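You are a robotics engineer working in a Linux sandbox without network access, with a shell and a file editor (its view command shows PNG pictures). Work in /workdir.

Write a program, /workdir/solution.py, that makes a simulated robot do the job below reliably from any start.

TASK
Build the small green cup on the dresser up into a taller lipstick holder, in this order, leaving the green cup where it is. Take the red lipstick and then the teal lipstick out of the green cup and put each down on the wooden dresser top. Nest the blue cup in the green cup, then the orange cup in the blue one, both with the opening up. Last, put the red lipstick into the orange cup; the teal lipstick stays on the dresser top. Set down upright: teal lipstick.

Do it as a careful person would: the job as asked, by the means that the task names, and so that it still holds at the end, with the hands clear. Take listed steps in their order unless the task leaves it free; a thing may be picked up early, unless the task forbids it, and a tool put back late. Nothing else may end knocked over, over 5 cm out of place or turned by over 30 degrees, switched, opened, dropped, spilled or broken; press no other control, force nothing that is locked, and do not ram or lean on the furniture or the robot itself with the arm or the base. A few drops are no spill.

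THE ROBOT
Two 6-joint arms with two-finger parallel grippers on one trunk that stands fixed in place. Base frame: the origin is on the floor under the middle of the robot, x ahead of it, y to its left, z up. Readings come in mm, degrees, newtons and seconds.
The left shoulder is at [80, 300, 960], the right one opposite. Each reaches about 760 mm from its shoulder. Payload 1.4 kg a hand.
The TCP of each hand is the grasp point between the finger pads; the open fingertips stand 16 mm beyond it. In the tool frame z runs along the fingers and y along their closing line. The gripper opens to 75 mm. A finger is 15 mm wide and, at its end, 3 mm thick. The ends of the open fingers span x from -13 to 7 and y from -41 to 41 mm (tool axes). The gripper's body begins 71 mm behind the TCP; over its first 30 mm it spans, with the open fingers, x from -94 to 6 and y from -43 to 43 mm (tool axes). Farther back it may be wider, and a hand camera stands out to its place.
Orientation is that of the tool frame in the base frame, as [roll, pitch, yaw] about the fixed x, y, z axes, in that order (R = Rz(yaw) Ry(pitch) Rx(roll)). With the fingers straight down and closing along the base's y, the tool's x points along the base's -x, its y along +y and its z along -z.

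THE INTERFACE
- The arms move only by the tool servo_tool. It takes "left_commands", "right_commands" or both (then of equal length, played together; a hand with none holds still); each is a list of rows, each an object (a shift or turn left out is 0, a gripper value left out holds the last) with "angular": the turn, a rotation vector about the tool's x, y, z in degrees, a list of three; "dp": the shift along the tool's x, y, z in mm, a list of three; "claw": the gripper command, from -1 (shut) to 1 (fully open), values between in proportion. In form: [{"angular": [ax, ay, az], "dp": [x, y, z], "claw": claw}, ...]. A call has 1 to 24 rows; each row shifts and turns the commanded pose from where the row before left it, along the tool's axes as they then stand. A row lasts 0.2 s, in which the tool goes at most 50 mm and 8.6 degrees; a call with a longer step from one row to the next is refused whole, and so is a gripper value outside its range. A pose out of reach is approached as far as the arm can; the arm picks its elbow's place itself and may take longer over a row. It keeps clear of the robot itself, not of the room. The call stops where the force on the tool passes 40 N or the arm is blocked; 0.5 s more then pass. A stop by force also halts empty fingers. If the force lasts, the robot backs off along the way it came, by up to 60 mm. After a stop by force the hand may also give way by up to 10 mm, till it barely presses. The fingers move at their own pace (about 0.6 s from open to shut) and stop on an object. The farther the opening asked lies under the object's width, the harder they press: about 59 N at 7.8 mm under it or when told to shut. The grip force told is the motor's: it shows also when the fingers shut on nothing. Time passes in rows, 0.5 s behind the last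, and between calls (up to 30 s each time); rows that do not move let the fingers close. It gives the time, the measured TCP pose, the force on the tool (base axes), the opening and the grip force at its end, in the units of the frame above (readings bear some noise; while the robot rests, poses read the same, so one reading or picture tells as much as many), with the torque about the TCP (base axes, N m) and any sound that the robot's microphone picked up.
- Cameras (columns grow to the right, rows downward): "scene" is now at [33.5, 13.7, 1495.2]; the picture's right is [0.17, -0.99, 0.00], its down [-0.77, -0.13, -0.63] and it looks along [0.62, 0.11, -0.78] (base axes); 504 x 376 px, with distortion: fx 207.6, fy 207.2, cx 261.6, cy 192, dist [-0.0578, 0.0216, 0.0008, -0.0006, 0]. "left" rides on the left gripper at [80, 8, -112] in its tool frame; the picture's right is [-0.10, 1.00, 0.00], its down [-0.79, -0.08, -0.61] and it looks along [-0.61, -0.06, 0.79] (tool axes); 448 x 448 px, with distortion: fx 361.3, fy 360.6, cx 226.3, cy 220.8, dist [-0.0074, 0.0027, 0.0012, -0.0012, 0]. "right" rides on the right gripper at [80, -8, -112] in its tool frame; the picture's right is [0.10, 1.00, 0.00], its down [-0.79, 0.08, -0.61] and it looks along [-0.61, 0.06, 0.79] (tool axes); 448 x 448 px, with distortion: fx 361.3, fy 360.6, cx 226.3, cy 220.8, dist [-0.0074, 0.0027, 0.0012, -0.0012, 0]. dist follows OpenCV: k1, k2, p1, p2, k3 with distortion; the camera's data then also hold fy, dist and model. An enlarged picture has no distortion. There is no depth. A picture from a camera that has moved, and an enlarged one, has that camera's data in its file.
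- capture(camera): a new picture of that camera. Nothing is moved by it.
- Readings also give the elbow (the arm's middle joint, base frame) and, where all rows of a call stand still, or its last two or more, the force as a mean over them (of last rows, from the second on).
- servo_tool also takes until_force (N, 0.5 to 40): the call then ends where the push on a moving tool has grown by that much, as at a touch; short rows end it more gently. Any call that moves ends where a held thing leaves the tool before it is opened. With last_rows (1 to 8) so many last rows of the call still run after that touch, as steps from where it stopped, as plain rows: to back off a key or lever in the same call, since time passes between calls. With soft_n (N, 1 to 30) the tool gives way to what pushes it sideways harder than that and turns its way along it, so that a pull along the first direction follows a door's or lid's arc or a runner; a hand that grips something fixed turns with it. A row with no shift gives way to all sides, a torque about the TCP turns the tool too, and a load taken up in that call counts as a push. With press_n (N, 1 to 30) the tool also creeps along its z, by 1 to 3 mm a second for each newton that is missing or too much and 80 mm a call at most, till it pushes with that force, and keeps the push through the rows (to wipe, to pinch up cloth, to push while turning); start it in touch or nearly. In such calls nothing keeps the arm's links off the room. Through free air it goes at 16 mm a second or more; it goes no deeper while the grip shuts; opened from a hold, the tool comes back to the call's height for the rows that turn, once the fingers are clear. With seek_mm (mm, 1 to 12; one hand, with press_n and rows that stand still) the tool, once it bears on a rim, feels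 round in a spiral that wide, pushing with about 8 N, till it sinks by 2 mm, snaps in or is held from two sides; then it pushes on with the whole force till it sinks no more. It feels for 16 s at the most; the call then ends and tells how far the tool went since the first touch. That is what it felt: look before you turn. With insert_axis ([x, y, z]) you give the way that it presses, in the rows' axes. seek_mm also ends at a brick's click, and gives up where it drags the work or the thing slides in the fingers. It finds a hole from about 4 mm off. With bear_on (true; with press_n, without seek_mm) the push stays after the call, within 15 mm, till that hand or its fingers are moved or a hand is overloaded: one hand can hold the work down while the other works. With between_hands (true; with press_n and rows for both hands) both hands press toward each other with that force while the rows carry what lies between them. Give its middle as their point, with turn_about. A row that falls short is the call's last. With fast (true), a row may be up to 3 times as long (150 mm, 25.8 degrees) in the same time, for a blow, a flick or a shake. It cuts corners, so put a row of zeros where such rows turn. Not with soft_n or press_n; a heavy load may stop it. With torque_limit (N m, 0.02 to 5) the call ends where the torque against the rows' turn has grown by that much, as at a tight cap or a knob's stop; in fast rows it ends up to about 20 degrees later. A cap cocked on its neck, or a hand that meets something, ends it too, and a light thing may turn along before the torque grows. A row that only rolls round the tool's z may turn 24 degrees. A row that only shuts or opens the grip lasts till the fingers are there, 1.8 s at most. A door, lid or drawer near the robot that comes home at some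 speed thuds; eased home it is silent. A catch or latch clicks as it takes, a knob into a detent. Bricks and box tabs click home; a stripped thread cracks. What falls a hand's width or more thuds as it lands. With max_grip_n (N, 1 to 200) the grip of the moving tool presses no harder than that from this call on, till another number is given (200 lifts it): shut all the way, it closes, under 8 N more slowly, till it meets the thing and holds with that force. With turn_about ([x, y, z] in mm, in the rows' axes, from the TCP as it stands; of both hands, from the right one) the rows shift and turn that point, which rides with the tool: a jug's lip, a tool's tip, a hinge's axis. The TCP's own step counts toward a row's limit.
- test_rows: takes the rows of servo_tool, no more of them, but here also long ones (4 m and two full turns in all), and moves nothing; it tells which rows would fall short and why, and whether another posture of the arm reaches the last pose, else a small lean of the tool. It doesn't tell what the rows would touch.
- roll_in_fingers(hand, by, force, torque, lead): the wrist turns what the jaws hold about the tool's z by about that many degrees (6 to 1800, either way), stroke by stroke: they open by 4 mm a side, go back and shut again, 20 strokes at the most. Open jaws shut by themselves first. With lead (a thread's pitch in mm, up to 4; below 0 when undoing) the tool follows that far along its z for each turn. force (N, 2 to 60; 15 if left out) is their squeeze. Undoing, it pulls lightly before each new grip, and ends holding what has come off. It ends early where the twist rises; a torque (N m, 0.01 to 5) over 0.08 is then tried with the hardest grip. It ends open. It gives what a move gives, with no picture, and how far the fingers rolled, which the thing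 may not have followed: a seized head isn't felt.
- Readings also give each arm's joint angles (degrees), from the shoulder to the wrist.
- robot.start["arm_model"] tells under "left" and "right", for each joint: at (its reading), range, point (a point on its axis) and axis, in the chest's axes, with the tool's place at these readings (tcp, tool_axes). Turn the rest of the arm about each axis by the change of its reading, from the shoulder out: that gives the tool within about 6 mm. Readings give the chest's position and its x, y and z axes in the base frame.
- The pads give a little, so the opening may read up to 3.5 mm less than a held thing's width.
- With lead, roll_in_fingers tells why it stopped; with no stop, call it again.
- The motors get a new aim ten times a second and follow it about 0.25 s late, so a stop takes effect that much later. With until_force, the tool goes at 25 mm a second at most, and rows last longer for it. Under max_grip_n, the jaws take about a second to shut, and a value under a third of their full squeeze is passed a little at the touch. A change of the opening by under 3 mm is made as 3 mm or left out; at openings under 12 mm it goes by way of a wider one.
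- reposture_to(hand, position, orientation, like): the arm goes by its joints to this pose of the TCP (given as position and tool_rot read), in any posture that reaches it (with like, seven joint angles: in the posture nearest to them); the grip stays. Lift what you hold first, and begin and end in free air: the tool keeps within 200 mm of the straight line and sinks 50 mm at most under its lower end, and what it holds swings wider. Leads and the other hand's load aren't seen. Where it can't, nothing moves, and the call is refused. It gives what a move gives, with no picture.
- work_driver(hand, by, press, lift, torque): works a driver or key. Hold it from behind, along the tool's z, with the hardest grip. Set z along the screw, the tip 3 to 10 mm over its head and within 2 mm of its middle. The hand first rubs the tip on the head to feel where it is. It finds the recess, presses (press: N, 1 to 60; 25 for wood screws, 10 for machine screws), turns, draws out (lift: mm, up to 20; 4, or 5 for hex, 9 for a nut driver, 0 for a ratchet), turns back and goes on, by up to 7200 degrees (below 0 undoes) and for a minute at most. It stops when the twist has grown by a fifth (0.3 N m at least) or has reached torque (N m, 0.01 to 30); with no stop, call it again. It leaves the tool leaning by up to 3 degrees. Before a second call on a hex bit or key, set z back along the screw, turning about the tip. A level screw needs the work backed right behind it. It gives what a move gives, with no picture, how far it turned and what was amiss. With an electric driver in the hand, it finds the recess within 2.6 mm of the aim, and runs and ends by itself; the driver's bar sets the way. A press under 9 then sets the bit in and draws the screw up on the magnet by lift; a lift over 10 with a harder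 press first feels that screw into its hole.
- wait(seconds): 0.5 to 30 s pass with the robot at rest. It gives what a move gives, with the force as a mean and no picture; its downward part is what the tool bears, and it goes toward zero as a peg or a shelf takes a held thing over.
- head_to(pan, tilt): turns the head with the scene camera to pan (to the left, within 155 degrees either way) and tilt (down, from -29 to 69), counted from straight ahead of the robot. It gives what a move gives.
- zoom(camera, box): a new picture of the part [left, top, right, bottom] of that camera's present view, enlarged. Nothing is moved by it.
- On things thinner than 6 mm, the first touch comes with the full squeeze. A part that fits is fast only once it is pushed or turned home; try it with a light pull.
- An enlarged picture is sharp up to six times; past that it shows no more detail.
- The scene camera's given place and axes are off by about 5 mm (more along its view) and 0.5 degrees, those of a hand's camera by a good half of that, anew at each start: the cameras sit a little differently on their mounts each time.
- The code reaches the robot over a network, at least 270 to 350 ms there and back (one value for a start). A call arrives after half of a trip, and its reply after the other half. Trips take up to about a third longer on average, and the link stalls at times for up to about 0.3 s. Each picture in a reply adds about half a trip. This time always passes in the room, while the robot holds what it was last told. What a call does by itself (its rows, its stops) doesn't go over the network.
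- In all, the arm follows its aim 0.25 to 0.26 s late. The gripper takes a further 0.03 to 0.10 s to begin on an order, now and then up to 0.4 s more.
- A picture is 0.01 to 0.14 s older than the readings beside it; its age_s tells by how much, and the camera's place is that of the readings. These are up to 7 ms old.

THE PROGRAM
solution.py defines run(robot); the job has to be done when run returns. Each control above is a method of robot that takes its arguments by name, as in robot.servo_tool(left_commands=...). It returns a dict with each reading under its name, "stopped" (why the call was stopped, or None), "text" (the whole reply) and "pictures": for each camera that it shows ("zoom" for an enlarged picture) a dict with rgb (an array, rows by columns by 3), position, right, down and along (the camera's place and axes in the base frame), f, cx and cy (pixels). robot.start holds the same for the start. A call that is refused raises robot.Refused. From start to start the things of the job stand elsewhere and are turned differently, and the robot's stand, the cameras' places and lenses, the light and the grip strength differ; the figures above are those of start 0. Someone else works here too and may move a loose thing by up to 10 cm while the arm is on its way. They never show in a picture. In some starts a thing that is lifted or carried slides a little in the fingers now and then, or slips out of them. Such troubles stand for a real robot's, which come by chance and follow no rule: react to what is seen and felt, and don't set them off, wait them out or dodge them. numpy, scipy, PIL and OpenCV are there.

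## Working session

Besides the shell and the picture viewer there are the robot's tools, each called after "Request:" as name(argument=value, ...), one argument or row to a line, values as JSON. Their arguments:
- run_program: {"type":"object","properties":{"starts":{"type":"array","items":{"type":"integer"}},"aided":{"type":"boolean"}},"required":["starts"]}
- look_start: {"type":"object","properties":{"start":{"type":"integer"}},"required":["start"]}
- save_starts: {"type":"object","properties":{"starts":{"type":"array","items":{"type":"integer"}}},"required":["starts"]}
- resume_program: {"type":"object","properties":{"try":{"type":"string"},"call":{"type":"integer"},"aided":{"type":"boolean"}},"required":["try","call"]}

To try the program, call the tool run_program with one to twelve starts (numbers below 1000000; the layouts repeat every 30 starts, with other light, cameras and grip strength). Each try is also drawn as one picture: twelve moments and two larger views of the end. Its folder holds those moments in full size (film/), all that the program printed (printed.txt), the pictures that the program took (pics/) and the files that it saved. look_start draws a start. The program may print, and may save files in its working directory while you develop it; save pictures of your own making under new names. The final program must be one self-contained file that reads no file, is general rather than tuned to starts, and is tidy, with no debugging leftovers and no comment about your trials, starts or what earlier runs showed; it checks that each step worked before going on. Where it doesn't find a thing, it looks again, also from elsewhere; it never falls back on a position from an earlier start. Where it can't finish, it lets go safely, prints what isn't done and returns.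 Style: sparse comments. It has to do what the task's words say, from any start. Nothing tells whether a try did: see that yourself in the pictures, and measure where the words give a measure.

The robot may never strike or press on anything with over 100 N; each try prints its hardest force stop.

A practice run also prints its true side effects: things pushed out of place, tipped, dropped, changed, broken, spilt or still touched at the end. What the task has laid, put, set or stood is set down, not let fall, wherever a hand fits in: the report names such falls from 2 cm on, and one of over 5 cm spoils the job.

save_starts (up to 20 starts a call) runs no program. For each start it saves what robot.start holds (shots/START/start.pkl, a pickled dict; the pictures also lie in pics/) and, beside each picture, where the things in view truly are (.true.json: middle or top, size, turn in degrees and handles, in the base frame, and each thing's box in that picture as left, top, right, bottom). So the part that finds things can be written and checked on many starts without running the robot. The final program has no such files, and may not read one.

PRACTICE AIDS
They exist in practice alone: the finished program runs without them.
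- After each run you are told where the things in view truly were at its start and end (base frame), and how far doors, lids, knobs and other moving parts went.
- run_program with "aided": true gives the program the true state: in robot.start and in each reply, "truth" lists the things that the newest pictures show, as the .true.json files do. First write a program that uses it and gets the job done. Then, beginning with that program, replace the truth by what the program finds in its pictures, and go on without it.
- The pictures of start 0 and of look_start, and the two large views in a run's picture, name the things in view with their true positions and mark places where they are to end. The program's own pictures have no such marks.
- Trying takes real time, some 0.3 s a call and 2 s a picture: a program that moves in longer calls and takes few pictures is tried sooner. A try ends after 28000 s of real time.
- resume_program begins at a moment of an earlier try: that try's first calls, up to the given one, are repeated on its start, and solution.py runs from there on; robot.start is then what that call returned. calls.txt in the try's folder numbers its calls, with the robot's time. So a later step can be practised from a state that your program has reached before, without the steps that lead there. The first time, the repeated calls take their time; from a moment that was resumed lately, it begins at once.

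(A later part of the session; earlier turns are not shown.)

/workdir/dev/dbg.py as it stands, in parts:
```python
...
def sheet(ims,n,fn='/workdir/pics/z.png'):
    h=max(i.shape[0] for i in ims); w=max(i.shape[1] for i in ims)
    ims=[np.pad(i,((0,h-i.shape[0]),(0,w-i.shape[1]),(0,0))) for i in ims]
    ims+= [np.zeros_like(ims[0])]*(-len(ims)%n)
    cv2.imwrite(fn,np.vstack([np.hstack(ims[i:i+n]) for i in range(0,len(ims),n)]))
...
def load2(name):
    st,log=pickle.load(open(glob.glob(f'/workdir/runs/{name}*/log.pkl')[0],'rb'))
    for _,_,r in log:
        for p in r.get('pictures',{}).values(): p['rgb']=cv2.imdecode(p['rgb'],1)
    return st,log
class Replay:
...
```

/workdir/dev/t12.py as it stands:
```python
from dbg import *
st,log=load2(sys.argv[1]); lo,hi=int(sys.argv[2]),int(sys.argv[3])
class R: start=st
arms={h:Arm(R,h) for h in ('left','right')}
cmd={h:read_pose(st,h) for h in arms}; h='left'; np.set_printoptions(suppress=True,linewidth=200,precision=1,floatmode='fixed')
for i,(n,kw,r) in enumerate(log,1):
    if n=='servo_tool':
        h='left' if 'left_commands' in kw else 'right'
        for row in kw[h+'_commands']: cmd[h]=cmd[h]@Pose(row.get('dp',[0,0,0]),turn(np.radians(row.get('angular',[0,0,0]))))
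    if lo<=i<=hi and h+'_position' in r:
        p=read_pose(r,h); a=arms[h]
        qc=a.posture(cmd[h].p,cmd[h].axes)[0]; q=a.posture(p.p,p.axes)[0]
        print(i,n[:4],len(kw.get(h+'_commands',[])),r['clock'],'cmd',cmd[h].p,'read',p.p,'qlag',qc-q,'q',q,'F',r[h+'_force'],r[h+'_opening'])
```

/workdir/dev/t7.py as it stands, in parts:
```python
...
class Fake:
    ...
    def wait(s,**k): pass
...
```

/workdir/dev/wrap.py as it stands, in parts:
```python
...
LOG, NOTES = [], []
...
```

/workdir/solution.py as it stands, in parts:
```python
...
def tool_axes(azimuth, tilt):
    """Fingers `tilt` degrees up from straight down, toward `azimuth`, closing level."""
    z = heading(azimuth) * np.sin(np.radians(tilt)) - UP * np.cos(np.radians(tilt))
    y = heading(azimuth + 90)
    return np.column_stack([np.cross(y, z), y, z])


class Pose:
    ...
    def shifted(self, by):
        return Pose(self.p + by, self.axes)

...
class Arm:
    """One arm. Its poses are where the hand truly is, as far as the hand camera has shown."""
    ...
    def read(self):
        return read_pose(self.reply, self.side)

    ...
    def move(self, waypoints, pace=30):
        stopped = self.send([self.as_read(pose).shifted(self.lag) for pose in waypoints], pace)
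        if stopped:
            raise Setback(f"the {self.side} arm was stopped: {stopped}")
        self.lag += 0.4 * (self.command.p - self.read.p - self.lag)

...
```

```bash
cd /workdir; ls -la runs/008_start21 runs/007_start0; tail -3 runs/008_start21/printed.txt | cut -c1-200; tail -15 runs/008_start21/solution.py; head -40 runs/008_start21/calls.txt
```

```text
runs/007_start0:
total 10524
drwxr-xr-x  4 agent agent    4096 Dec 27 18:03 .
drwxr-xr-x 11 agent agent    4096 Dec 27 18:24 ..
-rw-r--r--  1 agent agent     598 Jan  1  1970 calls.txt
drwxr-xr-x  2 agent agent    4096 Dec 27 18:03 film
-rw-r--r--  1 agent agent 1290765 Jan  1  1970 film.png
-rw-r--r--  1 agent agent 9452954 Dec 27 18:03 log.pkl
drwxr-xr-x  2 agent agent    4096 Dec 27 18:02 pics
-rw-r--r--  1 agent agent       0 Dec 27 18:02 printed.txt
-rw-r--r--  1 agent agent    4280 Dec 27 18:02 solution.py

runs/008_start21:
total 1460
drwxr-xr-x  4 agent agent    4096 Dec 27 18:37 .
drwxr-xr-x 11 agent agent    4096 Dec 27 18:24 ..
-rw-r--r--  1 agent agent    7112 Jan  1  1970 calls.txt
drwxr-xr-x  2 agent agent    4096 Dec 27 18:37 film
-rw-r--r--  1 agent agent 1393155 Jan  1  1970 film.png
drwxr-xr-x  2 agent agent    4096 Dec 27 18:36 pics
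-rw-r--r--  1 agent agent    8086 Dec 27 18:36 printed.txt
-rw-r--r--  1 agent agent   61539 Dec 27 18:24 solution.py
Looking again: the red one is not to be seen.
[377] survey green:None[577.1, 150.9, 864.6]/0 blue:green[578.1, 150.4, 894.2]/2 orange:None[647.8, 166.4, 866.1]/84 teal:None[643.0, 81.5, 878.4]/0
Looking again: the red one is not to be seen.
trace(Job, 'let_go', lambda s, r, arm, m, h: f'let go at {r1(m)} in {h}')
trace(Arm, 'look', lambda s, r, things, focus=(): f'  look {r} pose {azt(s.pose)} err {r1(s.pose.p - s.read.p)}' + (f' held {r1(s.held.middle)} lean {angle(s.pose.axes @ s.held.axis, UP):.1f}' if s.held else '') + ''.join(f' {t.name}{r1(t.middle)}' for t in focus[:1]))
trace(Arm, 'home_in', lambda s, r, pose, **k: f'    home miss {r1(s.pose.p - pose.p)} lag {r1(s.command.p - s.read.p)} F {s.reply[s.side + "_force"]}')
trace(Arm, 'lower', lambda s, r, pose, **k: f'    lower miss {r1(s.pose.p - pose.p)} lag {r1(s.command.p - s.read.p)} F {s.reply[s.side + "_force"]}')
def run(robot):
    spy = Spy(robot)
    try:
        _run(spy)
    except Exception:
        traceback.print_exc(file=__import__('sys').stdout)
    finally:
        if not getattr(robot, 'replay', False):
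            for _, _, r in LOG:
                for p in r.get('pictures', {}).values(): p['rgb'] = cv2.imencode('.png', p['rgb'])[1]
            pickle.dump((dict(robot.start), LOG), open('log.pkl', 'wb'))
1 2.2 s servo_tool
2 3.5 s wait
3 5.7 s servo_tool
4 7.0 s wait
5 8.3 s head_to
6 9.6 s wait
7 9.9 s capture
8 10.4 s zoom
9 10.9 s zoom
10 11.5 s zoom
11 12.1 s zoom
12 16.7 s servo_tool
13 18.0 s wait
14 19.3 s wait
15 19.6 s capture
16 21.8 s servo_tool
17 23.1 s wait
18 23.4 s capture
19 25.5 s servo_tool
20 26.8 s wait
21 27.1 s capture
22 32.1 s servo_tool
23 33.4 s wait
24 35.8 s servo_tool
25 37.1 s wait
26 37.5 s capture
27 42.2 s servo_tool
28 43.5 s wait
29 44.5 s servo_tool
30 45.8 s wait
31 46.8 s servo_tool
32 48.1 s wait
33 49.5 s servo_tool
34 50.8 s wait
35 52.1 s wait
36 53.1 s servo_tool
37 54.4 s wait
38 55.7 s wait
39 57.1 s wait
40 58.4 s wait
```

```bash
cd /workdir/dev; cat > show.py <<'EOF'
import sys,glob,cv2,numpy as np
from dbg import sheet
run=glob.glob(f'/workdir/runs/{sys.argv[1]}*')[0]; ims=[]
for n in sys.argv[3:]:
    f=glob.glob(f'{run}/pics/{int(n):03d}_*.png')[0]; im=cv2.imread(f)
    if 'left' in f or 'right' in f: im=np.ascontiguousarray(im[::-1,::-1])
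    cv2.putText(im,n,(3,14),0,0.5,(0,255,255),1); ims.append(im)
sheet(ims,int(sys.argv[2]))
EOF
python3 show.py 008 4 25 32 67 137 164 187 224 232 245 298 354 392
```

```text
(no output)
```

View /workdir/pics/z.png

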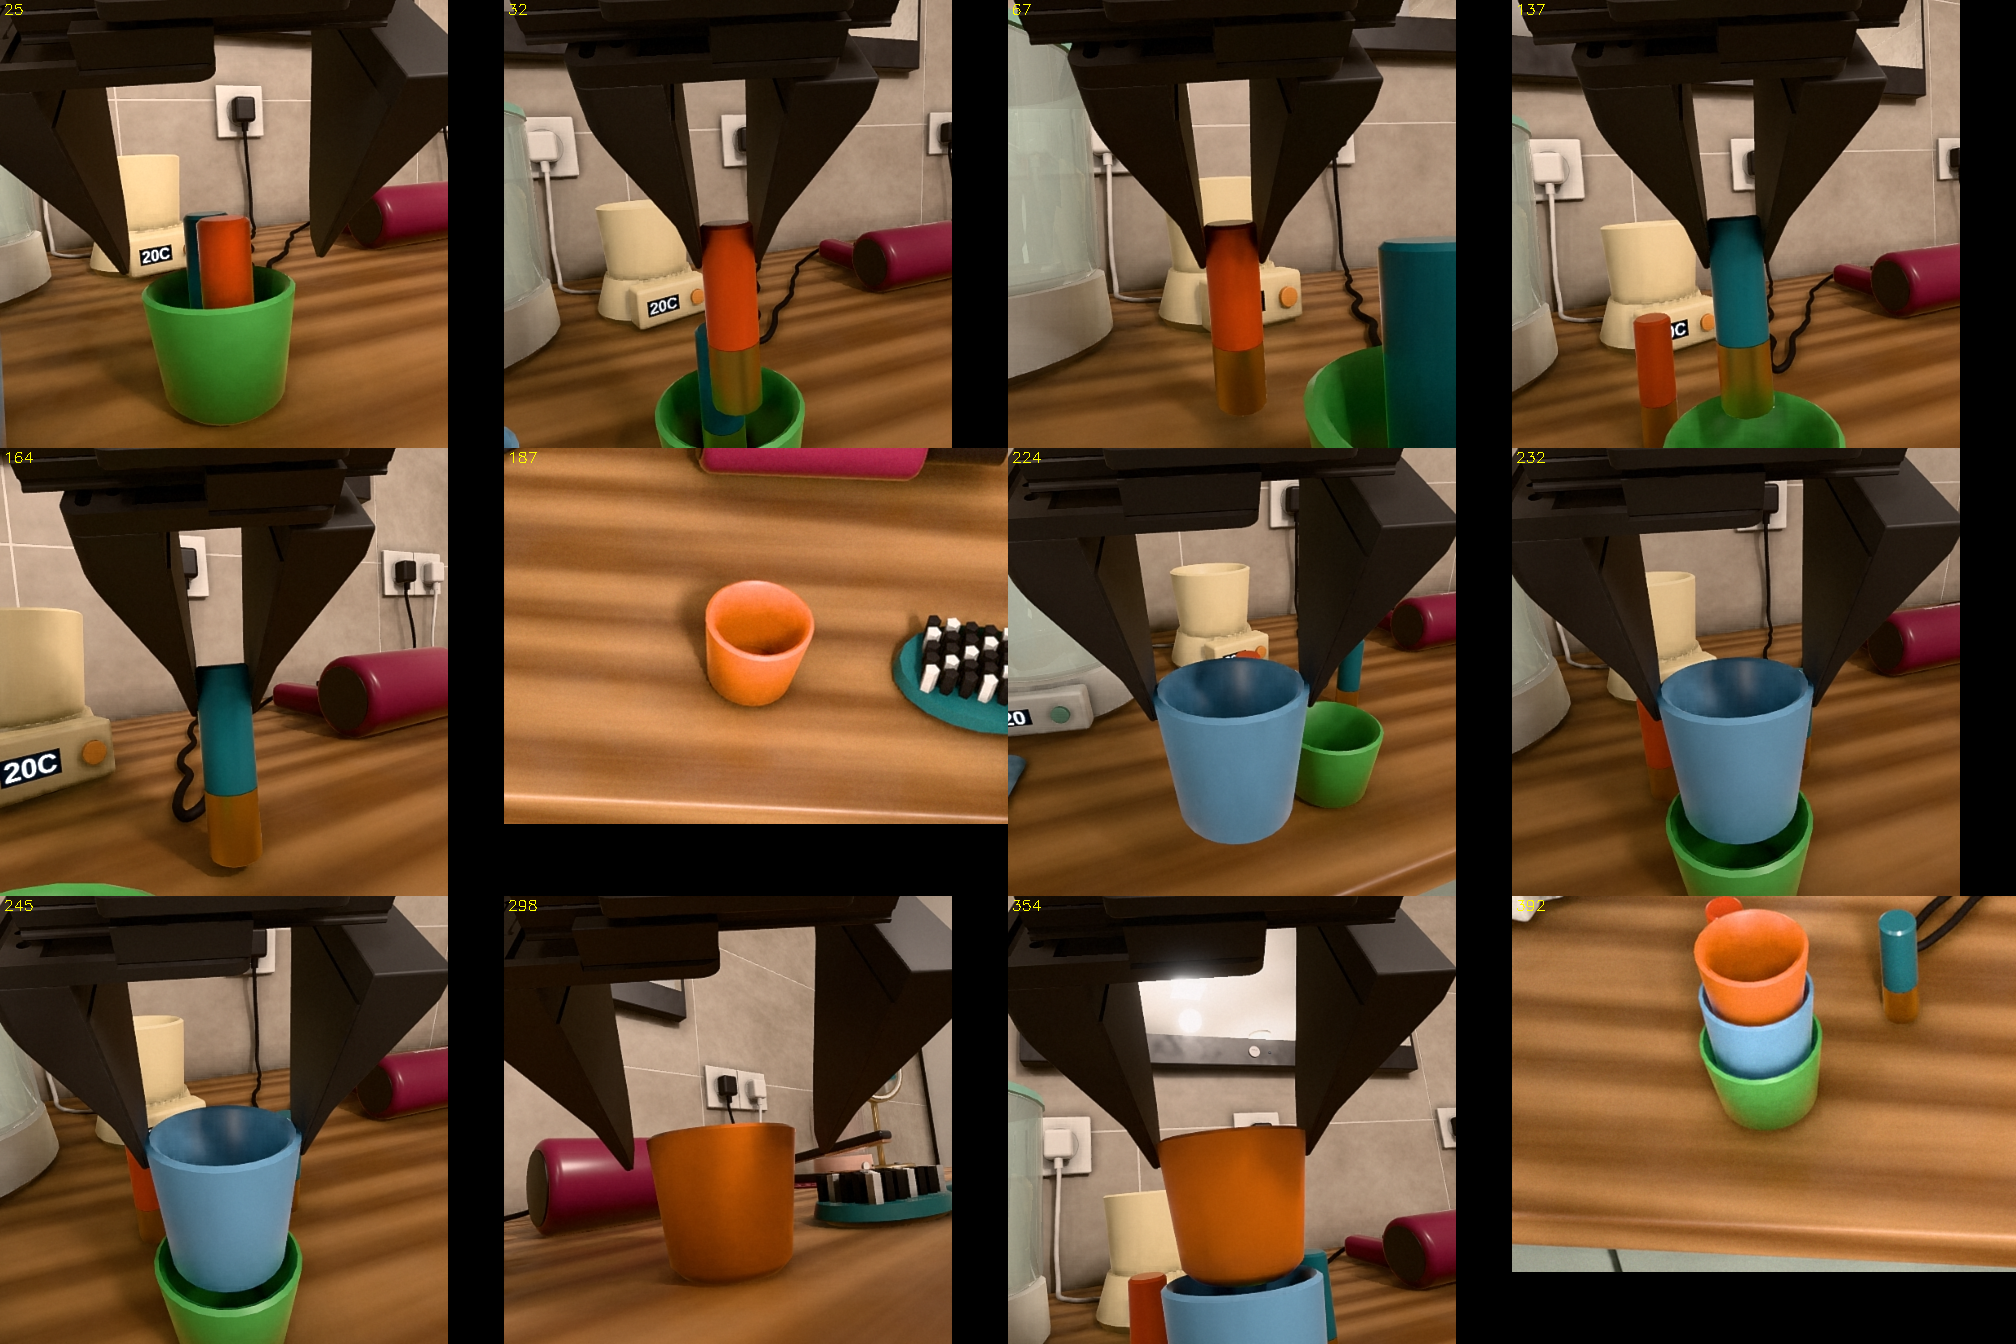

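```bash
cd /workdir/dev; python3 - <<'EOF'
s=open('wrap.py').read()
s=s.replace('''                for p in r.get('pictures', {}).values(): p['rgb'] = cv2.imencode('.png', p['rgb'])[1]
            pickle.dump((dict(robot.start), LOG), open('log.pkl', 'wb'))''','''                for p in r.get('pictures', {}).values(): p['rgb'] = None
                r.pop('text', None)
            pickle.dump((dict(robot.start), LOG), open('log.pkl', 'wb'))''')
open('wrap.py','w').write(s)
s=open('dbg.py').read()
s=s.replace('''    for _,_,r in log:
        for p in r.get('pictures',{}).values(): p['rgb']=cv2.imdecode(p['rgb'],1)
''','''    files=iter(sorted(glob.glob(glob.glob(f'/workdir/runs/{name}*/pics')[0]+'/*.png'),key=lambda f:int(f.split('/')[-1].split('_')[0]))[3:])
    for _,_,r in log:
        for p in r.get('pictures',{}).values():
            if p['rgb'] is None: p['rgb']=np.ascontiguousarray(cv2.imread(next(files))[...,::-1])
''')
open('dbg.py','w').write(s)
EOF
cat > exp3.py <<'EOF'
def run(robot):
    arm = Arm(robot, 'left')
    def step(d, rows=1, wait=False, still=0):
        dp = (arm.command.axes.T @ np.array(d, float) / rows).tolist()
        arm.command = arm.command.shifted(d)
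        arm.reply = robot.servo_tool(left_commands=[{'dp': dp}] * rows + [{}] * still)
        if wait: robot.wait(seconds=0.5)
    arm.move([Pose([400, 250, 1010], tool_axes(-10, 30)), Pose([600, 60, 1010], tool_axes(-20, 50))])
    step([0, 0, 30], 3, True)
    robot.wait(seconds=4)
    for _ in range(16): step([0, 0, -2.5])
    robot.wait(seconds=4)
    for _ in range(8): step([0, 0, 4])
    for d in ([20, 0, 0], [-20, 0, 0], [0, 20, 0], [0, -20, 0], [0, 0, -20], [0, 0, 20]): step(d, 3, True)
    for _ in range(8): step([0, 2, 0])
    for _ in range(8): step([0, -2, 0])
    for _ in range(6): step([2, 0, 0])
    for _ in range(6): step([-2, 0, 0])
    step([0, 0, -30], 12, True)
    step([0, 0, 30], 12, True)
    rng = np.random.default_rng(0)
    for _ in range(10):
        step(rng.normal(size=3) * 12, 3, True)
EOF
cat p[0-9]_*.py exp3.py wrap.py > ../solution.py
```

```text
(no output)
```

Request:
run_program(
  starts=[21,5],
  aided=true,
)

```text
start 21: the program ran to its end; ended at 124 s after 94 calls; force stops 0; side effects: none; picture: runs/009_start21/film.png
truly, at the start (base frame, mm): dressing counter top [580.0, -50.0, 840.0], turned -90.0 degrees; dosing cup middle [544.0, 261.0, 870.0], turned -49.0 degrees; stacking cup middle [557.0, 150.0, 865.0], turned 90.0 degrees; stacking cup middle [568.0, -117.0, 865.0], turned 118.0 degrees; hairbrush middle [560.0, -298.0, 854.0], turned -10.0 degrees; lid middle [545.0, 150.0, 897.0], turned 90.0 degrees; face cloth middle [580.0, 421.0, 846.0], its own corners [[496.0, 477.0, 843.0], [496.0, 473.0, 849.0], [673.0, 449.0, 849.0], [673.0, 453.0, 843.0]], 53% lying open; lid middle [569.0, 150.0, 897.0], turned 90.0 degrees; dresser left top drawer middle [674.0, 517.0, 723.0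], slid to 0.0 (shut 0.0, open 335.0); hair dryer middle [807.0, -188.0, 876.0], turned -90.0 degrees; clip-in hair piece middle [572.0, -653.0, 841.0], its own corners [[537.0, -540.0, 841.0], [530.0, -761.0, 841.0], [600.0, -766.0, 842.0], [607.0, -545.0, 841.0]], 100% lying open; bottle steriliser middle [797.0, 341.0, 945.0], turned -102.0 degrees; dresser middle top drawer middle [674.0, -50.0, 723.0], slid to 0.0 (shut 0.0, open 335.0); straightener arm middle [787.0, -500.0, 889.0], turned to -0.0 degrees (shut 0.0, open 8.0); heat-proof mat middle [785.0, -500.0, 842.0], turned -90.0 degrees; bottle steriliser lid middle [798.0, 340.0, 1058.0], turned to -0.0 degrees (shut 0.0, open 100.0)
truly, at the end (base frame, mm): dressing counter top [580.0, -50.0, 840.0], turned -90.0 degrees; dosing cup middle [544.0, 261.0, 870.0], turned -49.0 degrees; stacking cup middle [557.0, 150.0, 865.0], turned 90.0 degrees; stacking cup middle [568.0, -117.0, 865.0], turned 118.0 degrees; lid middle [545.0, 150.0, 897.0], turned 90.0 degrees; hairbrush middle [560.0, -298.0, 854.0], turned -10.0 degrees; bottle warmer middle [826.0, 149.0, 900.0], turned -75.0 degrees; hair dryer cord middle [855.0, -19.0, 862.0]; dresser middle top drawer middle [674.0, -50.0, 723.0], slid to 0.0 (shut 0.0, open 335.0); hair dryer middle [807.0, -188.0, 876.0], turned -90.0 degrees; bottle steriliser lid middle [798.0, 340.0, 1058.0], turned to -0.0 degrees (shut 0.0, open 100.0); bottle steriliser middle [797.0, 341.0, 945.0], turned -102.0 degrees; clip-in hair piece middle [572.0, -653.0, 841.0], its own corners [[537.0, -540.0, 841.0], [530.0, -761.0, 841.0], [600.0, -766.0, 842.0], [607.0, -545.0, 841.0]], 100% lying open; face cloth middle [580.0, 421.0, 846.0], its own corners [[496.0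, 477.0, 843.0], [496.0, 473.0, 849.0], [673.0, 449.0, 849.0], [673.0, 453.0, 843.0]], 53% lying open; hair dryer plug middle [988.0, -50.0, 1040.0], turned -90.0 degrees; bottle warmer cord middle [951.0, 241.0, 890.0]
truly, parts that move: dresser left top drawer slides from 0 (shut) to 335 (open) mm: 0 at the start, 0 to 0 on the way, 0 at the end; dresser middle top drawer slides from 0 (shut) to 335 (open) mm: 0 at the start, 0 to 0 on the way, 0 at the end; straightener arm turns from 0 (shut) to 8 (open) degrees: -0 at the start, -0 to -0 on the way, -0 at the end; bottle steriliser lid turns from 0 (shut) to 100 (open) degrees: -0 at the start, -0 to -0 on the way, -0 at the end; demister button slides from 0 (shut) to 3 (open) mm: -0 at the start, -0 to -0 on the way, -0 at the end

start 5: the program ran to its end; ended at 127 s after 94 calls; force stops 0; side effects: none; picture: runs/009_start5/film.png
truly, at the start (base frame, mm): dressing counter top [530.0, -100.0, 840.0], turned -90.0 degrees; dosing cup middle [483.0, 94.0, 870.0], turned -18.0 degrees; stacking cup middle [483.0, -34.0, 865.0], turned -85.0 degrees; stacking cup middle [512.0, -129.0, 865.0], turned -69.0 degrees; hairbrush middle [510.0, -348.0, 854.0], turned -10.0 degrees; face cloth middle [530.0, 371.0, 846.0], its own corners [[446.0, 427.0, 843.0], [446.0, 423.0, 849.0], [623.0, 399.0, 849.0], [623.0, 403.0, 843.0]], 53% lying open; lid middle [472.0, -35.0, 897.0], turned -85.0 degrees; lid middle [494.0, -33.0, 897.0], turned -85.0 degrees; face cloth middle [530.0, 581.0, 846.0], its own corners [[434.0, 613.0, 843.0], [435.0, 610.0, 849.0], [612.0, 633.0, 849.0], [611.0, 636.0, 843.0]], 53% lying open; dresser left top drawer middle [624.0, 467.0, 723.0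], slid to 0.0 (shut 0.0, open 335.0); hair dryer middle [757.0, -238.0, 876.0], turned -90.0 degrees; dresser middle top drawer middle [624.0, -100.0, 723.0], slid to 0.0 (shut 0.0, open 335.0); bottle steriliser middle [747.0, 291.0, 945.0], turned -102.0 degrees; hot towel cabinet door middle [639.0, 578.0, 981.0], turned to 0.0 degrees (shut 0.0, open 110.0); bottle steriliser lid middle [748.0, 290.0, 1058.0], turned to -0.0 degrees (shut 0.0, open 100.0); dresser left second drawer middle [622.0, 467.0, 577.0], slid to 0.0 (shut 0.0, open 335.0)
truly, at the end (base frame, mm): dressing counter top [530.0, -100.0, 840.0], turned -90.0 degrees; dosing cup middle [483.0, 94.0, 870.0], turned -18.0 degrees; stacking cup middle [483.0, -34.0, 865.0], turned -85.0 degrees; stacking cup middle [512.0, -129.0, 865.0], turned -69.0 degrees; hairbrush middle [510.0, -348.0, 854.0], turned -10.0 degrees; lid middle [494.0, -33.0, 897.0], turned -85.0 degrees; lid middle [472.0, -35.0, 897.0], turned -85.0 degrees; bottle warmer middle [776.0, 99.0, 900.0], turned -75.0 degrees; hair dryer cord middle [805.0, -69.0, 862.0]; bottle steriliser lid middle [748.0, 290.0, 1058.0], turned to -0.0 degrees (shut 0.0, open 100.0); bottle steriliser middle [747.0, 291.0, 945.0], turned -102.0 degrees; dresser middle top drawer middle [624.0, -100.0, 723.0], slid to 0.0 (shut 0.0, open 335.0); hair dryer middle [757.0, -238.0, 876.0], turned -90.0 degrees; face cloth middle [530.0, 371.0, 846.0], its own corners [[446.0, 427.0, 843.0], [446.0, 423.0, 849.0], [623.0, 399.0, 849.0], [623.0, 403.0, 843.0]], 53% lying open; hair dryer plug middle [938.0, -100.0, 1040.0], turned -90.0 degrees; bottle warmer plug middle [938.0, 210.0, 1040.0], turned -90.0 degrees
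truly, parts that move: dresser left top drawer slides from 0 (shut) to 335 (open) mm: 0 at the start, 0 to 0 on the way, 0 at the end; dresser middle top drawer slides from 0 (shut) to 335 (open) mm: 0 at the start, 0 to 0 on the way, 0 at the end; hot towel cabinet door turns from 0 (shut) to 110 (open) degrees: 0 at the start, 0 to 0 on the way, 0 at the end; bottle steriliser lid turns from 0 (shut) to 100 (open) degrees: -0 at the start, -0 to -0 on the way, -0 at the end; dresser left second drawer slides from 0 (shut) to 335 (open) mm: 0 at the start, 0 to 0 on the way, 0 at the end
```

```bash
cd /workdir/dev; python3 t12.py 009_start21 1 200 | cut -c1-190
```

```text
Traceback (most recent call last):
  File "/workdir/dev/t12.py", line 2, in <module>
    st,log=load2(sys.argv[1]); lo,hi=int(sys.argv[2]),int(sys.argv[3])
           ~~~~~^^^^^^^^^^^^^
  File "/workdir/dev/dbg.py", line 42, in load2
    st,log=pickle.load(open(glob.glob(f'/workdir/runs/{name}*/log.pkl')[0],'rb'))
                            ~~~~~~~~~~~~~~~~~~~~~~~~~~~~~~~~~~~~~~~~~~~^^^
IndexError: list index out of range
```

```bash
cd /workdir/dev; sed -i "s/if not getattr(robot, 'replay', False):/if type(robot).__name__ != 'Replay':/" wrap.py; cat p[0-9]_*.py exp3.py wrap.py > ../solution.py
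```

```text
(no output)
```

Request:
run_program(
  starts=[21],
)

```text
start 21: the program ran to its end; ended at 125 s after 94 calls; force stops 0; side effects: none; picture: runs/010_start21/film.png
truly, at the start (base frame, mm): dressing counter top [580.0, -50.0, 840.0], turned -90.0 degrees; dosing cup middle [544.0, 261.0, 870.0], turned -49.0 degrees; stacking cup middle [557.0, 150.0, 865.0], turned 90.0 degrees; stacking cup middle [568.0, -117.0, 865.0], turned 118.0 degrees; hairbrush middle [560.0, -298.0, 854.0], turned -10.0 degrees; lid middle [545.0, 150.0, 897.0], turned 90.0 degrees; face cloth middle [580.0, 421.0, 846.0], its own corners [[496.0, 477.0, 843.0], [496.0, 473.0, 849.0], [673.0, 449.0, 849.0], [673.0, 453.0, 843.0]], 53% lying open; lid middle [569.0, 150.0, 897.0], turned 90.0 degrees; dresser left top drawer middle [674.0, 517.0, 723.0], slid to 0.0 (shut 0.0, open 335.0); hair dryer middle [807.0, -188.0, 876.0], turned -90.0 degrees; clip-in hair piece middle [572.0, -653.0, 841.0], its own corners [[537.0, -540.0, 841.0], [530.0, -761.0, 841.0], [600.0, -766.0, 842.0], [607.0, -545.0, 841.0]], 100% lying open; bottle steriliser middle [797.0, 341.0, 945.0], turned -102.0 degrees; dresser middle top drawer middle [674.0, -50.0, 723.0], slid to 0.0 (shut 0.0, open 335.0); straightener arm middle [787.0, -500.0, 889.0], turned to -0.0 degrees (shut 0.0, open 8.0); heat-proof mat middle [785.0, -500.0, 842.0], turned -90.0 degrees; bottle steriliser lid middle [798.0, 340.0, 1058.0], turned to -0.0 degrees (shut 0.0, open 100.0)
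truly, at the end (base frame, mm): dressing counter top [580.0, -50.0, 840.0], turned -90.0 degrees; dosing cup middle [544.0, 261.0, 870.0], turned -49.0 degrees; stacking cup middle [557.0, 150.0, 865.0], turned 90.0 degrees; stacking cup middle [568.0, -117.0, 865.0], turned 118.0 degrees; lid middle [545.0, 150.0, 897.0], turned 90.0 degrees; hairbrush middle [560.0, -298.0, 854.0], turned -10.0 degrees; bottle warmer middle [826.0, 149.0, 900.0], turned -75.0 degrees; hair dryer cord middle [855.0, -19.0, 862.0]; dresser middle top drawer middle [674.0, -50.0, 723.0], slid to 0.0 (shut 0.0, open 335.0); hair dryer middle [807.0, -188.0, 876.0], turned -90.0 degrees; bottle steriliser lid middle [798.0, 340.0, 1058.0], turned to -0.0 degrees (shut 0.0, open 100.0); bottle steriliser middle [797.0, 341.0, 945.0], turned -102.0 degrees; clip-in hair piece middle [572.0, -653.0, 841.0], its own corners [[537.0, -540.0, 841.0], [530.0, -761.0, 841.0], [600.0, -766.0, 842.0], [607.0, -545.0, 841.0]], 100% lying open; face cloth middle [580.0, 421.0, 846.0], its own corners [[496.0, 477.0, 843.0], [496.0, 473.0, 849.0], [673.0, 449.0, 849.0], [673.0, 453.0, 843.0]], 53% lying open; hair dryer plug middle [988.0, -50.0, 1040.0], turned -90.0 degrees; bottle warmer cord middle [951.0, 241.0, 890.0]
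truly, parts that move: dresser left top drawer slides from 0 (shut) to 335 (open) mm: 0 at the start, 0 to 0 on the way, 0 at the end; dresser middle top drawer slides from 0 (shut) to 335 (open) mm: 0 at the start, 0 to 0 on the way, 0 at the end; straightener arm turns from 0 (shut) to 8 (open) degrees: -0 at the start, -0 to -0 on the way, -0 at the end; bottle steriliser lid turns from 0 (shut) to 100 (open) degrees: -0 at the start, -0 to -0 on the way, -0 at the end; demister button slides from 0 (shut) to 3 (open) mm: -0 at the start, -0 to -0 on the way, -0 at the end
```

```bash
cd /workdir/dev; python3 t12.py 010_start21 1 200 | sed 's/ q \[[^]]*\]//' | cut -c1-190
```

```text
1 serv 20 4.8 cmd [ 603.8   58.3 1019.4] read [ 603.4   59.2 1024.6] qlag [-0.1 -0.3 -0.4  0.5 -0.1  0.1] F [-11.7, 7.1, -5.3] 75.1
2 wait 0 6.1 cmd [ 603.8   58.3 1019.4] read [ 603.3   58.9 1024.9] qlag [-0.1 -0.4 -0.3  0.3 -0.3  0.0] F [-6.7, 3.7, -3.9] 75.1
3 serv 3 7.6 cmd [ 603.8   58.3 1049.4] read [ 603.5   59.1 1054.7] qlag [-0.1 -0.6  0.2 -0.2 -0.3  0.0] F [-10.4, 5.1, -6.8] 75.1
4 wait 0 8.8 cmd [ 603.8   58.3 1049.4] read [ 603.4   58.8 1054.9] qlag [-0.1 -0.7  0.4 -0.4 -0.1  0.0] F [-7.1, 4.1, -4.3] 75.1
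5 wait 0 13.7 cmd [ 603.8   58.3 1049.4] read [ 603.4   58.6 1055.0] qlag [-0.0 -0.6  0.3 -0.3 -0.1  0.1] F [-6.8, 3.0, -3.1] 75.1
6 serv 1 14.7 cmd [ 603.8   58.3 1046.9] read [ 603.2   58.3 1055.2] qlag [-0.0 -0.4 -0.9  0.5 -0.1  0.1] F [0.8, 0.5, 0.9] 75.1
7 serv 1 15.9 cmd [ 603.8   58.3 1044.4] read [ 603.2   59.4 1046.8] qlag [-0.1 -0.0 -0.6  0.7 -0.2 -0.0] F [-6.5, 3.6, -2.4] 75.1
8 serv 1 16.9 cmd [ 603.8   58.3 1041.9] read [ 603.5   58.3 1045.0] qlag [-0.0  0.3 -1.3  1.1 -0.1  0.1] F [6.8, -2.2, 3.9] 75.1
9 serv 1 18.0 cmd [ 603.8   58.3 1039.4] read [ 603.8   57.8 1039.2] qlag [ 0.0  0.5 -0.9  0.7 -0.1  0.1] F [10.1, -3.6, 4.5] 75.1
10 serv 1 19.0 cmd [ 603.8   58.3 1036.9] read [ 603.8   58.3 1032.6] qlag [-0.0  0.7 -0.7  0.8 -0.1  0.0] F [5.7, -2.1, 2.3] 75.1
11 serv 1 20.0 cmd [ 603.8   58.3 1034.4] read [ 603.9   58.3 1026.7] qlag [-0.1  1.0 -0.7  0.9 -0.2  0.1] F [6.8, -2.7, 1.6] 75.1
12 serv 1 21.0 cmd [ 603.8   58.3 1031.9] read [ 604.5   58.3 1023.2] qlag [-0.1  1.3 -1.0  1.0 -0.2  0.0] F [8.4, -3.0, 4.4] 75.1
13 serv 1 22.0 cmd [ 603.8   58.3 1029.4] read [ 604.0   58.2 1021.0] qlag [-0.1  1.0 -0.5  0.7 -0.2  0.1] F [7.0, -2.3, 3.6] 75.1
14 serv 1 23.1 cmd [ 603.8   58.3 1026.9] read [ 603.8   57.9 1019.1] qlag [-0.0  1.0 -0.7  0.9 -0.1  0.1] F [12.8, -5.4, 3.9] 75.1
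15 serv 1 24.1 cmd [ 603.8   58.3 1024.4] read [ 603.8   58.5 1015.5] qlag [-0.1  1.0 -0.5  0.8 -0.2  0.0] F [13.2, -6.4, 3.4] 75.1
16 serv 1 25.1 cmd [ 603.8   58.3 1021.9] read [ 604.1   58.0 1012.3] qlag [-0.0  1.2 -0.6  0.7 -0.1  0.1] F [7.1, -3.9, 2.0] 75.1
17 serv 1 26.1 cmd [ 603.8   58.3 1019.4] read [ 603.3   58.3 1011.4] qlag [-0.0  1.0 -0.6  0.9 -0.1  0.1] F [7.9, -3.3, 2.0] 75.1
18 serv 1 27.2 cmd [ 603.8   58.3 1016.9] read [ 603.9   58.2 1008.2] qlag [-0.0  1.1 -0.7  0.9 -0.2  0.1] F [11.3, -5.2, 2.5] 75.1
19 serv 1 28.3 cmd [ 603.8   58.3 1014.4] read [ 602.9   58.3 1006.5] qlag [-0.0  0.8 -0.2  0.6 -0.1  0.1] F [4.4, -1.2, 0.9] 75.1
20 serv 1 29.3 cmd [ 603.8   58.3 1011.9] read [ 603.0   58.4 1004.1] qlag [-0.0  0.8 -0.3  0.7 -0.1  0.1] F [6.3, -3.5, 2.0] 75.1
21 serv 1 30.3 cmd [ 603.8   58.3 1009.4] read [ 603.2   58.4 1001.6] qlag [-0.0  0.8 -0.4  0.7 -0.1  0.1] F [6.6, -3.4, 2.1] 75.1
22 wait 0 35.1 cmd [ 603.8   58.3 1009.4] read [ 603.0   58.5 1001.6] qlag [-0.0  0.8 -0.3  0.7 -0.1  0.1] F [6.6, -3.0, 1.1] 75.1
23 serv 1 36.1 cmd [ 603.8   58.3 1013.4] read [ 602.7   58.6 1001.4] qlag [-0.0  0.7  0.8 -0.2 -0.1  0.0] F [-1.4, 0.4, -3.2] 75.1
24 serv 1 37.1 cmd [ 603.8   58.3 1017.4] read [ 603.2   58.4 1007.1] qlag [-0.0  0.5  0.9 -0.4 -0.1  0.1] F [-7.4, 3.1, -4.9] 75.1
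25 serv 1 38.1 cmd [ 603.8   58.3 1021.4] read [ 603.7   58.1 1015.7] qlag [-0.0  0.3  0.5 -0.3 -0.2  0.0] F [-3.0, 1.1, -3.2] 75.1
26 serv 1 39.1 cmd [ 603.8   58.3 1025.4] read [ 602.9   58.6 1019.7] qlag [-0.1 -0.0  1.1 -0.5 -0.2  0.0] F [-6.1, 2.3, -3.8] 75.1
27 serv 1 40.2 cmd [ 603.8   58.3 1029.4] read [ 603.0   58.2 1027.3] qlag [ 0.0 -0.3  0.8 -0.5 -0.1  0.1] F [-4.1, 2.0, -2.4] 75.1
28 serv 1 41.2 cmd [ 603.8   58.3 1033.4] read [ 602.8   58.4 1034.5] qlag [-0.0 -0.7  1.0 -0.7 -0.2  0.0] F [-4.7, 2.6, -2.8] 75.1
29 serv 1 42.2 cmd [ 603.8   58.3 1037.4] read [ 602.0   58.7 1041.1] qlag [-0.0 -1.0  1.2 -0.7 -0.2  0.0] F [-7.2, 2.5, -3.1] 75.1
30 serv 1 43.2 cmd [ 603.8   58.3 1041.4] read [ 602.0   58.9 1046.8] qlag [-0.0 -1.0  0.9 -0.5 -0.2  0.0] F [-11.9, 5.2, -4.4] 75.1
31 serv 3 44.6 cmd [ 623.8   58.3 1041.4] read [ 621.6   57.2 1046.2] qlag [ 0.2 -1.2  1.5 -0.9  0.3  0.2] F [-14.9, 5.5, -5.8] 75.1
32 wait 0 46.0 cmd [ 623.8   58.3 1041.4] read [ 622.0   57.2 1047.5] qlag [ 0.3 -1.2  1.3 -0.9  0.4  0.3] F [-8.6, 3.0, -3.5] 75.1
33 serv 3 47.3 cmd [ 603.8   58.3 1041.4] read [ 604.0   59.9 1034.7] qlag [-0.2  0.6 -0.1  0.5 -0.2 -0.2] F [8.1, -3.7, 3.9] 75.1
34 wait 0 48.6 cmd [ 603.8   58.3 1041.4] read [ 604.0   59.9 1034.5] qlag [-0.2  0.7 -0.4  0.7 -0.2 -0.2] F [6.8, -2.5, 3.6] 75.1
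35 serv 3 50.0 cmd [ 603.8   78.3 1041.4] read [ 602.5   76.9 1033.4] qlag [ 0.3  0.7 -0.1  0.6  0.5  0.3] F [8.8, -4.3, 3.3] 75.1
36 wait 0 51.3 cmd [ 603.8   78.3 1041.4] read [ 602.5   77.1 1033.1] qlag [ 0.3  0.8 -0.3  0.8  0.6  0.4] F [6.5, -3.8, 2.4] 75.1
37 serv 3 52.7 cmd [ 603.8   58.3 1041.4] read [ 602.3   59.2 1048.4] qlag [-0.1 -1.1  0.8 -0.5 -0.3 -0.3] F [-8.5, 3.5, -3.8] 75.1
38 wait 0 54.0 cmd [ 603.8   58.3 1041.4] read [ 602.3   59.1 1048.5] qlag [-0.1 -1.2  1.0 -0.7 -0.3 -0.3] F [-6.9, 3.8, -3.9] 75.1
39 serv 3 55.4 cmd [ 603.8   58.3 1021.4] read [ 602.5   58.6 1014.4] qlag [-0.0  0.5  0.1  0.5 -0.3 -0.3] F [6.8, -2.2, 2.2] 75.1
40 wait 0 56.7 cmd [ 603.8   58.3 1021.4] read [ 602.5   58.7 1014.2] qlag [-0.0  0.5  0.2  0.4 -0.3 -0.3] F [4.5, -1.4, 1.3] 75.1
41 serv 3 58.2 cmd [ 603.8   58.3 1041.4] read [ 602.6   58.6 1046.8] qlag [-0.0 -0.9  0.8 -0.6 -0.3 -0.3] F [-10.6, 4.9, -5.4] 75.1
42 wait 0 59.5 cmd [ 603.8   58.3 1041.4] read [ 602.6   58.6 1047.0] qlag [-0.0 -0.9  0.7 -0.5 -0.3 -0.3] F [-6.5, 3.6, -2.4] 75.1
43 serv 1 60.5 cmd [ 603.8   60.3 1041.4] read [ 603.4   59.8 1047.6] qlag [ 0.0 -0.5 -0.2 -0.1 -0.1 -0.2] F [4.3, -1.6, 1.8] 75.1
44 serv 1 61.5 cmd [ 603.8   62.3 1041.4] read [ 602.3   61.2 1042.0] qlag [ 0.2 -0.1  0.0  0.2  0.0 -0.1] F [2.9, -0.7, 1.3] 75.1
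45 serv 1 62.5 cmd [ 603.8   64.3 1041.4] read [ 602.4   62.2 1041.3] qlag [ 0.3 -0.0  0.0  0.1  0.1 -0.0] F [4.7, -2.1, 2.0] 75.1
46 serv 1 63.6 cmd [ 603.8   66.3 1041.4] read [ 602.9   64.5 1039.0] qlag [ 0.2  0.4 -0.5  0.6  0.2  0.1] F [5.1, -3.1, 3.4] 75.1
47 serv 1 64.6 cmd [ 603.8   68.3 1041.4] read [ 602.7   66.1 1036.1] qlag [ 0.4  0.6 -0.3  0.5  0.5  0.3] F [10.5, -6.1, 3.8] 75.1
48 serv 1 65.7 cmd [ 603.8   70.3 1041.4] read [ 603.4   69.1 1034.3] qlag [ 0.2  0.9 -0.6  0.8  0.5  0.3] F [7.5, -3.7, 4.1] 75.1
49 serv 1 66.7 cmd [ 603.8   72.3 1041.4] read [ 603.2   70.8 1033.2] qlag [ 0.3  1.0 -0.5  0.7  0.5  0.3] F [7.3, -3.7, 3.1] 75.1
50 serv 1 67.7 cmd [ 603.8   74.3 1041.4] read [ 602.8   72.9 1032.7] qlag [ 0.3  0.8 -0.1  0.5  0.5  0.3] F [7.3, -3.5, 3.0] 75.1
51 serv 1 68.7 cmd [ 603.8   72.3 1041.4] read [ 602.6   72.5 1032.5] qlag [0.1 0.5 0.5 0.2 0.4 0.2] F [1.9, -1.7, 0.3] 75.1
52 serv 1 69.7 cmd [ 603.8   70.3 1041.4] read [ 601.9   71.0 1032.1] qlag [ 0.1  0.2  1.1 -0.1  0.2  0.0] F [-3.2, 1.3, -2.6] 75.1
53 serv 1 70.8 cmd [ 603.8   68.3 1041.4] read [ 603.1   70.0 1037.9] qlag [-0.1 -0.1  0.6 -0.0  0.1 -0.1] F [-3.0, 1.3, -2.7] 75.1
54 serv 1 71.8 cmd [ 603.8   66.3 1041.4] read [ 603.0   69.0 1038.9] qlag [-0.2 -0.4  1.1 -0.4  0.0 -0.2] F [-6.5, 4.0, -4.7] 75.1
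55 serv 1 72.8 cmd [ 603.8   64.3 1041.4] read [ 602.6   66.6 1041.0] qlag [-0.2 -0.6  1.1 -0.4 -0.3 -0.3] F [-8.0, 3.9, -4.6] 75.1
56 serv 1 73.9 cmd [ 603.8   62.3 1041.4] read [ 602.1   63.3 1043.9] qlag [-0.1 -0.8  0.8 -0.3 -0.2 -0.3] F [-5.8, 3.3, -2.4] 75.1
57 serv 1 74.9 cmd [ 603.8   60.3 1041.4] read [ 602.1   61.9 1045.0] qlag [-0.1 -1.0  1.2 -0.6 -0.2 -0.3] F [-7.4, 3.8, -3.5] 75.1
58 serv 1 75.8 cmd [ 603.8   58.3 1041.4] read [ 602.4   59.6 1046.0] qlag [-0.1 -0.9  0.9 -0.4 -0.2 -0.3] F [-12.8, 5.6, -5.5] 75.1
59 serv 1 76.8 cmd [ 605.8   58.3 1041.4] read [ 604.3   59.1 1045.9] qlag [-0.0 -0.9  0.9 -0.4 -0.2 -0.3] F [-8.0, 4.4, -3.5] 75.1
60 serv 1 77.8 cmd [ 607.8   58.3 1041.4] read [ 606.1   58.5 1045.9] qlag [ 0.0 -1.1  1.2 -0.7 -0.1 -0.3] F [-7.0, 3.5, -3.7] 75.1
61 serv 1 78.8 cmd [ 609.8   58.3 1041.4] read [ 608.4   58.1 1046.7] qlag [ 0.1 -0.8  0.6 -0.4  0.0 -0.2] F [-13.2, 6.4, -5.4] 75.1
62 serv 1 79.8 cmd [ 611.8   58.3 1041.4] read [ 609.9   58.0 1046.6] qlag [ 0.1 -1.0  0.9 -0.5 -0.1 -0.2] F [-7.7, 4.0, -2.9] 75.1
63 serv 1 80.8 cmd [ 613.8   58.3 1041.4] read [ 612.1   57.4 1047.0] qlag [ 0.2 -0.8  0.5 -0.3  0.1 -0.1] F [-7.9, 3.8, -3.1] 75.1
64 serv 1 81.8 cmd [ 615.8   58.3 1041.4] read [ 614.2   57.6 1046.3] qlag [ 0.1 -0.9  0.9 -0.5  0.0 -0.1] F [-8.4, 2.6, -4.5] 75.1
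65 serv 1 82.8 cmd [ 613.8   58.3 1041.4] read [ 613.1   57.4 1041.5] qlag [ 0.1  0.1 -0.2  0.2 -0.0 -0.1] F [4.3, -1.9, 1.9] 75.1
66 serv 1 83.8 cmd [ 611.8   58.3 1041.4] read [ 611.1   57.7 1033.2] qlag [ 0.1  0.8 -0.3  0.7  0.1 -0.1] F [6.4, -3.6, 3.4] 75.1
67 serv 1 84.8 cmd [ 609.8   58.3 1041.4] read [ 609.3   57.8 1032.0] qlag [ 0.1  0.9 -0.2  0.6 -0.1 -0.2] F [8.2, -3.8, 3.0] 75.1
68 serv 1 85.9 cmd [ 607.8   58.3 1041.4] read [ 607.1   57.5 1032.0] qlag [ 0.1  0.9 -0.1  0.6 -0.1 -0.2] F [3.6, -2.3, 1.7] 75.1
69 serv 1 86.9 cmd [ 605.8   58.3 1041.4] read [ 605.3   58.8 1032.8] qlag [-0.1  0.7  0.1  0.4 -0.2 -0.3] F [11.0, -5.5, 4.8] 75.1
70 serv 1 87.9 cmd [ 603.8   58.3 1041.4] read [ 603.6   58.8 1032.5] qlag [-0.1  0.9 -0.3  0.7 -0.2 -0.3] F [7.4, -3.2, 3.1] 75.1
71 serv 12 91.2 cmd [ 603.8   58.3 1011.4] read [ 603.0   58.4 1002.8] qlag [ 0.0  0.9 -0.3  0.7 -0.1 -0.2] F [7.0, -1.8, 1.2] 75.1
72 wait 0 92.5 cmd [ 603.8   58.3 1011.4] read [ 603.0   58.4 1002.8] qlag [ 0.0  0.9 -0.3  0.7 -0.1 -0.2] F [7.2, -2.3, 1.1] 75.1
73 serv 12 95.8 cmd [ 603.8   58.3 1041.4] read [ 602.2   58.5 1046.6] qlag [-0.0 -0.9  0.8 -0.5 -0.2 -0.3] F [-11.1, 6.3, -6.6] 75.1
74 wait 0 97.1 cmd [ 603.8   58.3 1041.4] read [ 602.3   58.8 1047.1] qlag [-0.0 -0.9  0.6 -0.3 -0.3 -0.3] F [-7.0, 3.4, -3.7] 75.1
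75 serv 3 98.5 cmd [ 605.3   56.7 1049.1] read [ 603.6   57.5 1054.2] qlag [-0.1 -1.1  1.1 -0.6 -0.3 -0.3] F [-7.7, 4.7, -4.7] 75.1
76 wait 0 99.8 cmd [ 605.3   56.7 1049.1] read [ 603.7   57.5 1054.2] qlag [-0.1 -1.1  1.0 -0.6 -0.3 -0.3] F [-6.0, 4.3, -3.4] 75.1
77 serv 3 101.2 cmd [ 606.6   50.2 1053.4] read [ 605.0   52.0 1058.4] qlag [-0.1 -1.1  1.2 -0.6 -0.3 -0.3] F [-13.4, 6.5, -6.9] 75.1
78 wait 0 102.6 cmd [ 606.6   50.2 1053.4] read [ 605.2   51.9 1058.7] qlag [-0.1 -1.2  1.2 -0.7 -0.3 -0.3] F [-6.7, 4.0, -2.6] 75.1
79 serv 3 104.0 cmd [ 622.2   61.6 1045.0] read [ 620.0   61.1 1050.4] qlag [ 0.2 -1.4  1.7 -1.0  0.4  0.2] F [-9.8, 3.7, -5.2] 75.1
80 wait 0 105.3 cmd [ 622.2   61.6 1045.0] read [ 620.0   61.2 1050.6] qlag [ 0.2 -1.4  1.6 -0.9  0.5  0.3] F [-8.2, 3.1, -3.8] 75.1
81 serv 3 106.7 cmd [ 607.0   54.1 1045.5] read [ 606.1   55.2 1038.3] qlag [-0.1  0.6 -0.1  0.7 -0.3 -0.3] F [9.0, -3.6, 4.5] 75.1
82 wait 0 108.0 cmd [ 607.0   54.1 1045.5] read [ 605.8   55.0 1037.0] qlag [-0.1  0.5  0.3  0.5 -0.3 -0.3] F [7.9, -1.8, 4.1] 75.1
83 serv 3 109.5 cmd [ 579.1   51.5 1030.5] read [ 579.0   51.7 1023.3] qlag [-0.0  0.9 -0.5  0.8 -0.2 -0.2] F [8.9, -3.5, 2.7] 75.1
84 wait 0 110.8 cmd [ 579.1   51.5 1030.5] read [ 578.5   52.0 1023.0] qlag [-0.1  0.8 -0.4  0.9 -0.3 -0.3] F [6.1, -2.7, 2.0] 75.1
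85 serv 3 112.3 cmd [ 570.3   45.0 1026.7] read [ 570.2   45.7 1019.4] qlag [-0.1  0.8 -0.3  0.7 -0.3 -0.3] F [11.6, -5.2, 3.6] 75.1
86 wait 0 113.6 cmd [ 570.3   45.0 1026.7] read [ 569.7   45.3 1019.1] qlag [-0.1  0.7 -0.2  0.6 -0.3 -0.3] F [5.6, -2.5, 2.0] 75.1
87 serv 3 115.0 cmd [ 575.3   57.5 1025.2] read [ 574.2   56.6 1017.9] qlag [ 0.2  0.7 -0.2  0.6  0.5  0.3] F [5.4, -4.4, 3.4] 75.1
88 wait 0 116.3 cmd [ 575.3   57.5 1025.2] read [ 574.2   56.7 1017.8] qlag [ 0.2  0.7 -0.1  0.5  0.4  0.3] F [5.4, -2.9, 0.8] 75.1
89 serv 3 117.8 cmd [ 591.7   49.5 1029.4] read [ 589.6   49.5 1033.3] qlag [ 0.2 -0.9  0.9 -0.5  0.5  0.3] F [-1.9, 0.1, -0.8] 75.1
90 wait 0 119.1 cmd [ 591.7   49.5 1029.4] read [ 589.6   49.4 1033.2] qlag [ 0.2 -0.9  0.9 -0.5  0.5  0.3] F [-4.8, 2.9, -1.9] 75.1
91 serv 3 120.5 cmd [ 602.5   50.6 1020.5] read [ 600.1   49.5 1024.3] qlag [ 0.3 -0.8  0.7 -0.3  0.5  0.3] F [-8.5, 2.5, -3.2] 75.1
92 wait 0 121.8 cmd [ 602.5   50.6 1020.5] read [ 600.2   49.6 1024.5] qlag [ 0.3 -0.8  0.6 -0.2  0.5  0.3] F [-5.8, 2.7, -3.2] 75.1
93 serv 3 123.3 cmd [ 591.4   45.1 1023.1] read [ 591.3   46.8 1011.6] qlag [-0.2  1.0 -0.0  0.6 -0.2 -0.3] F [6.6, -3.1, 2.1] 75.1
94 wait 0 124.6 cmd [ 591.4   45.1 1023.1] read [ 591.3   46.8 1011.6] qlag [-0.2  1.0 -0.0  0.6 -0.2 -0.3] F [7.2, -2.8, 2.0] 75.1
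```

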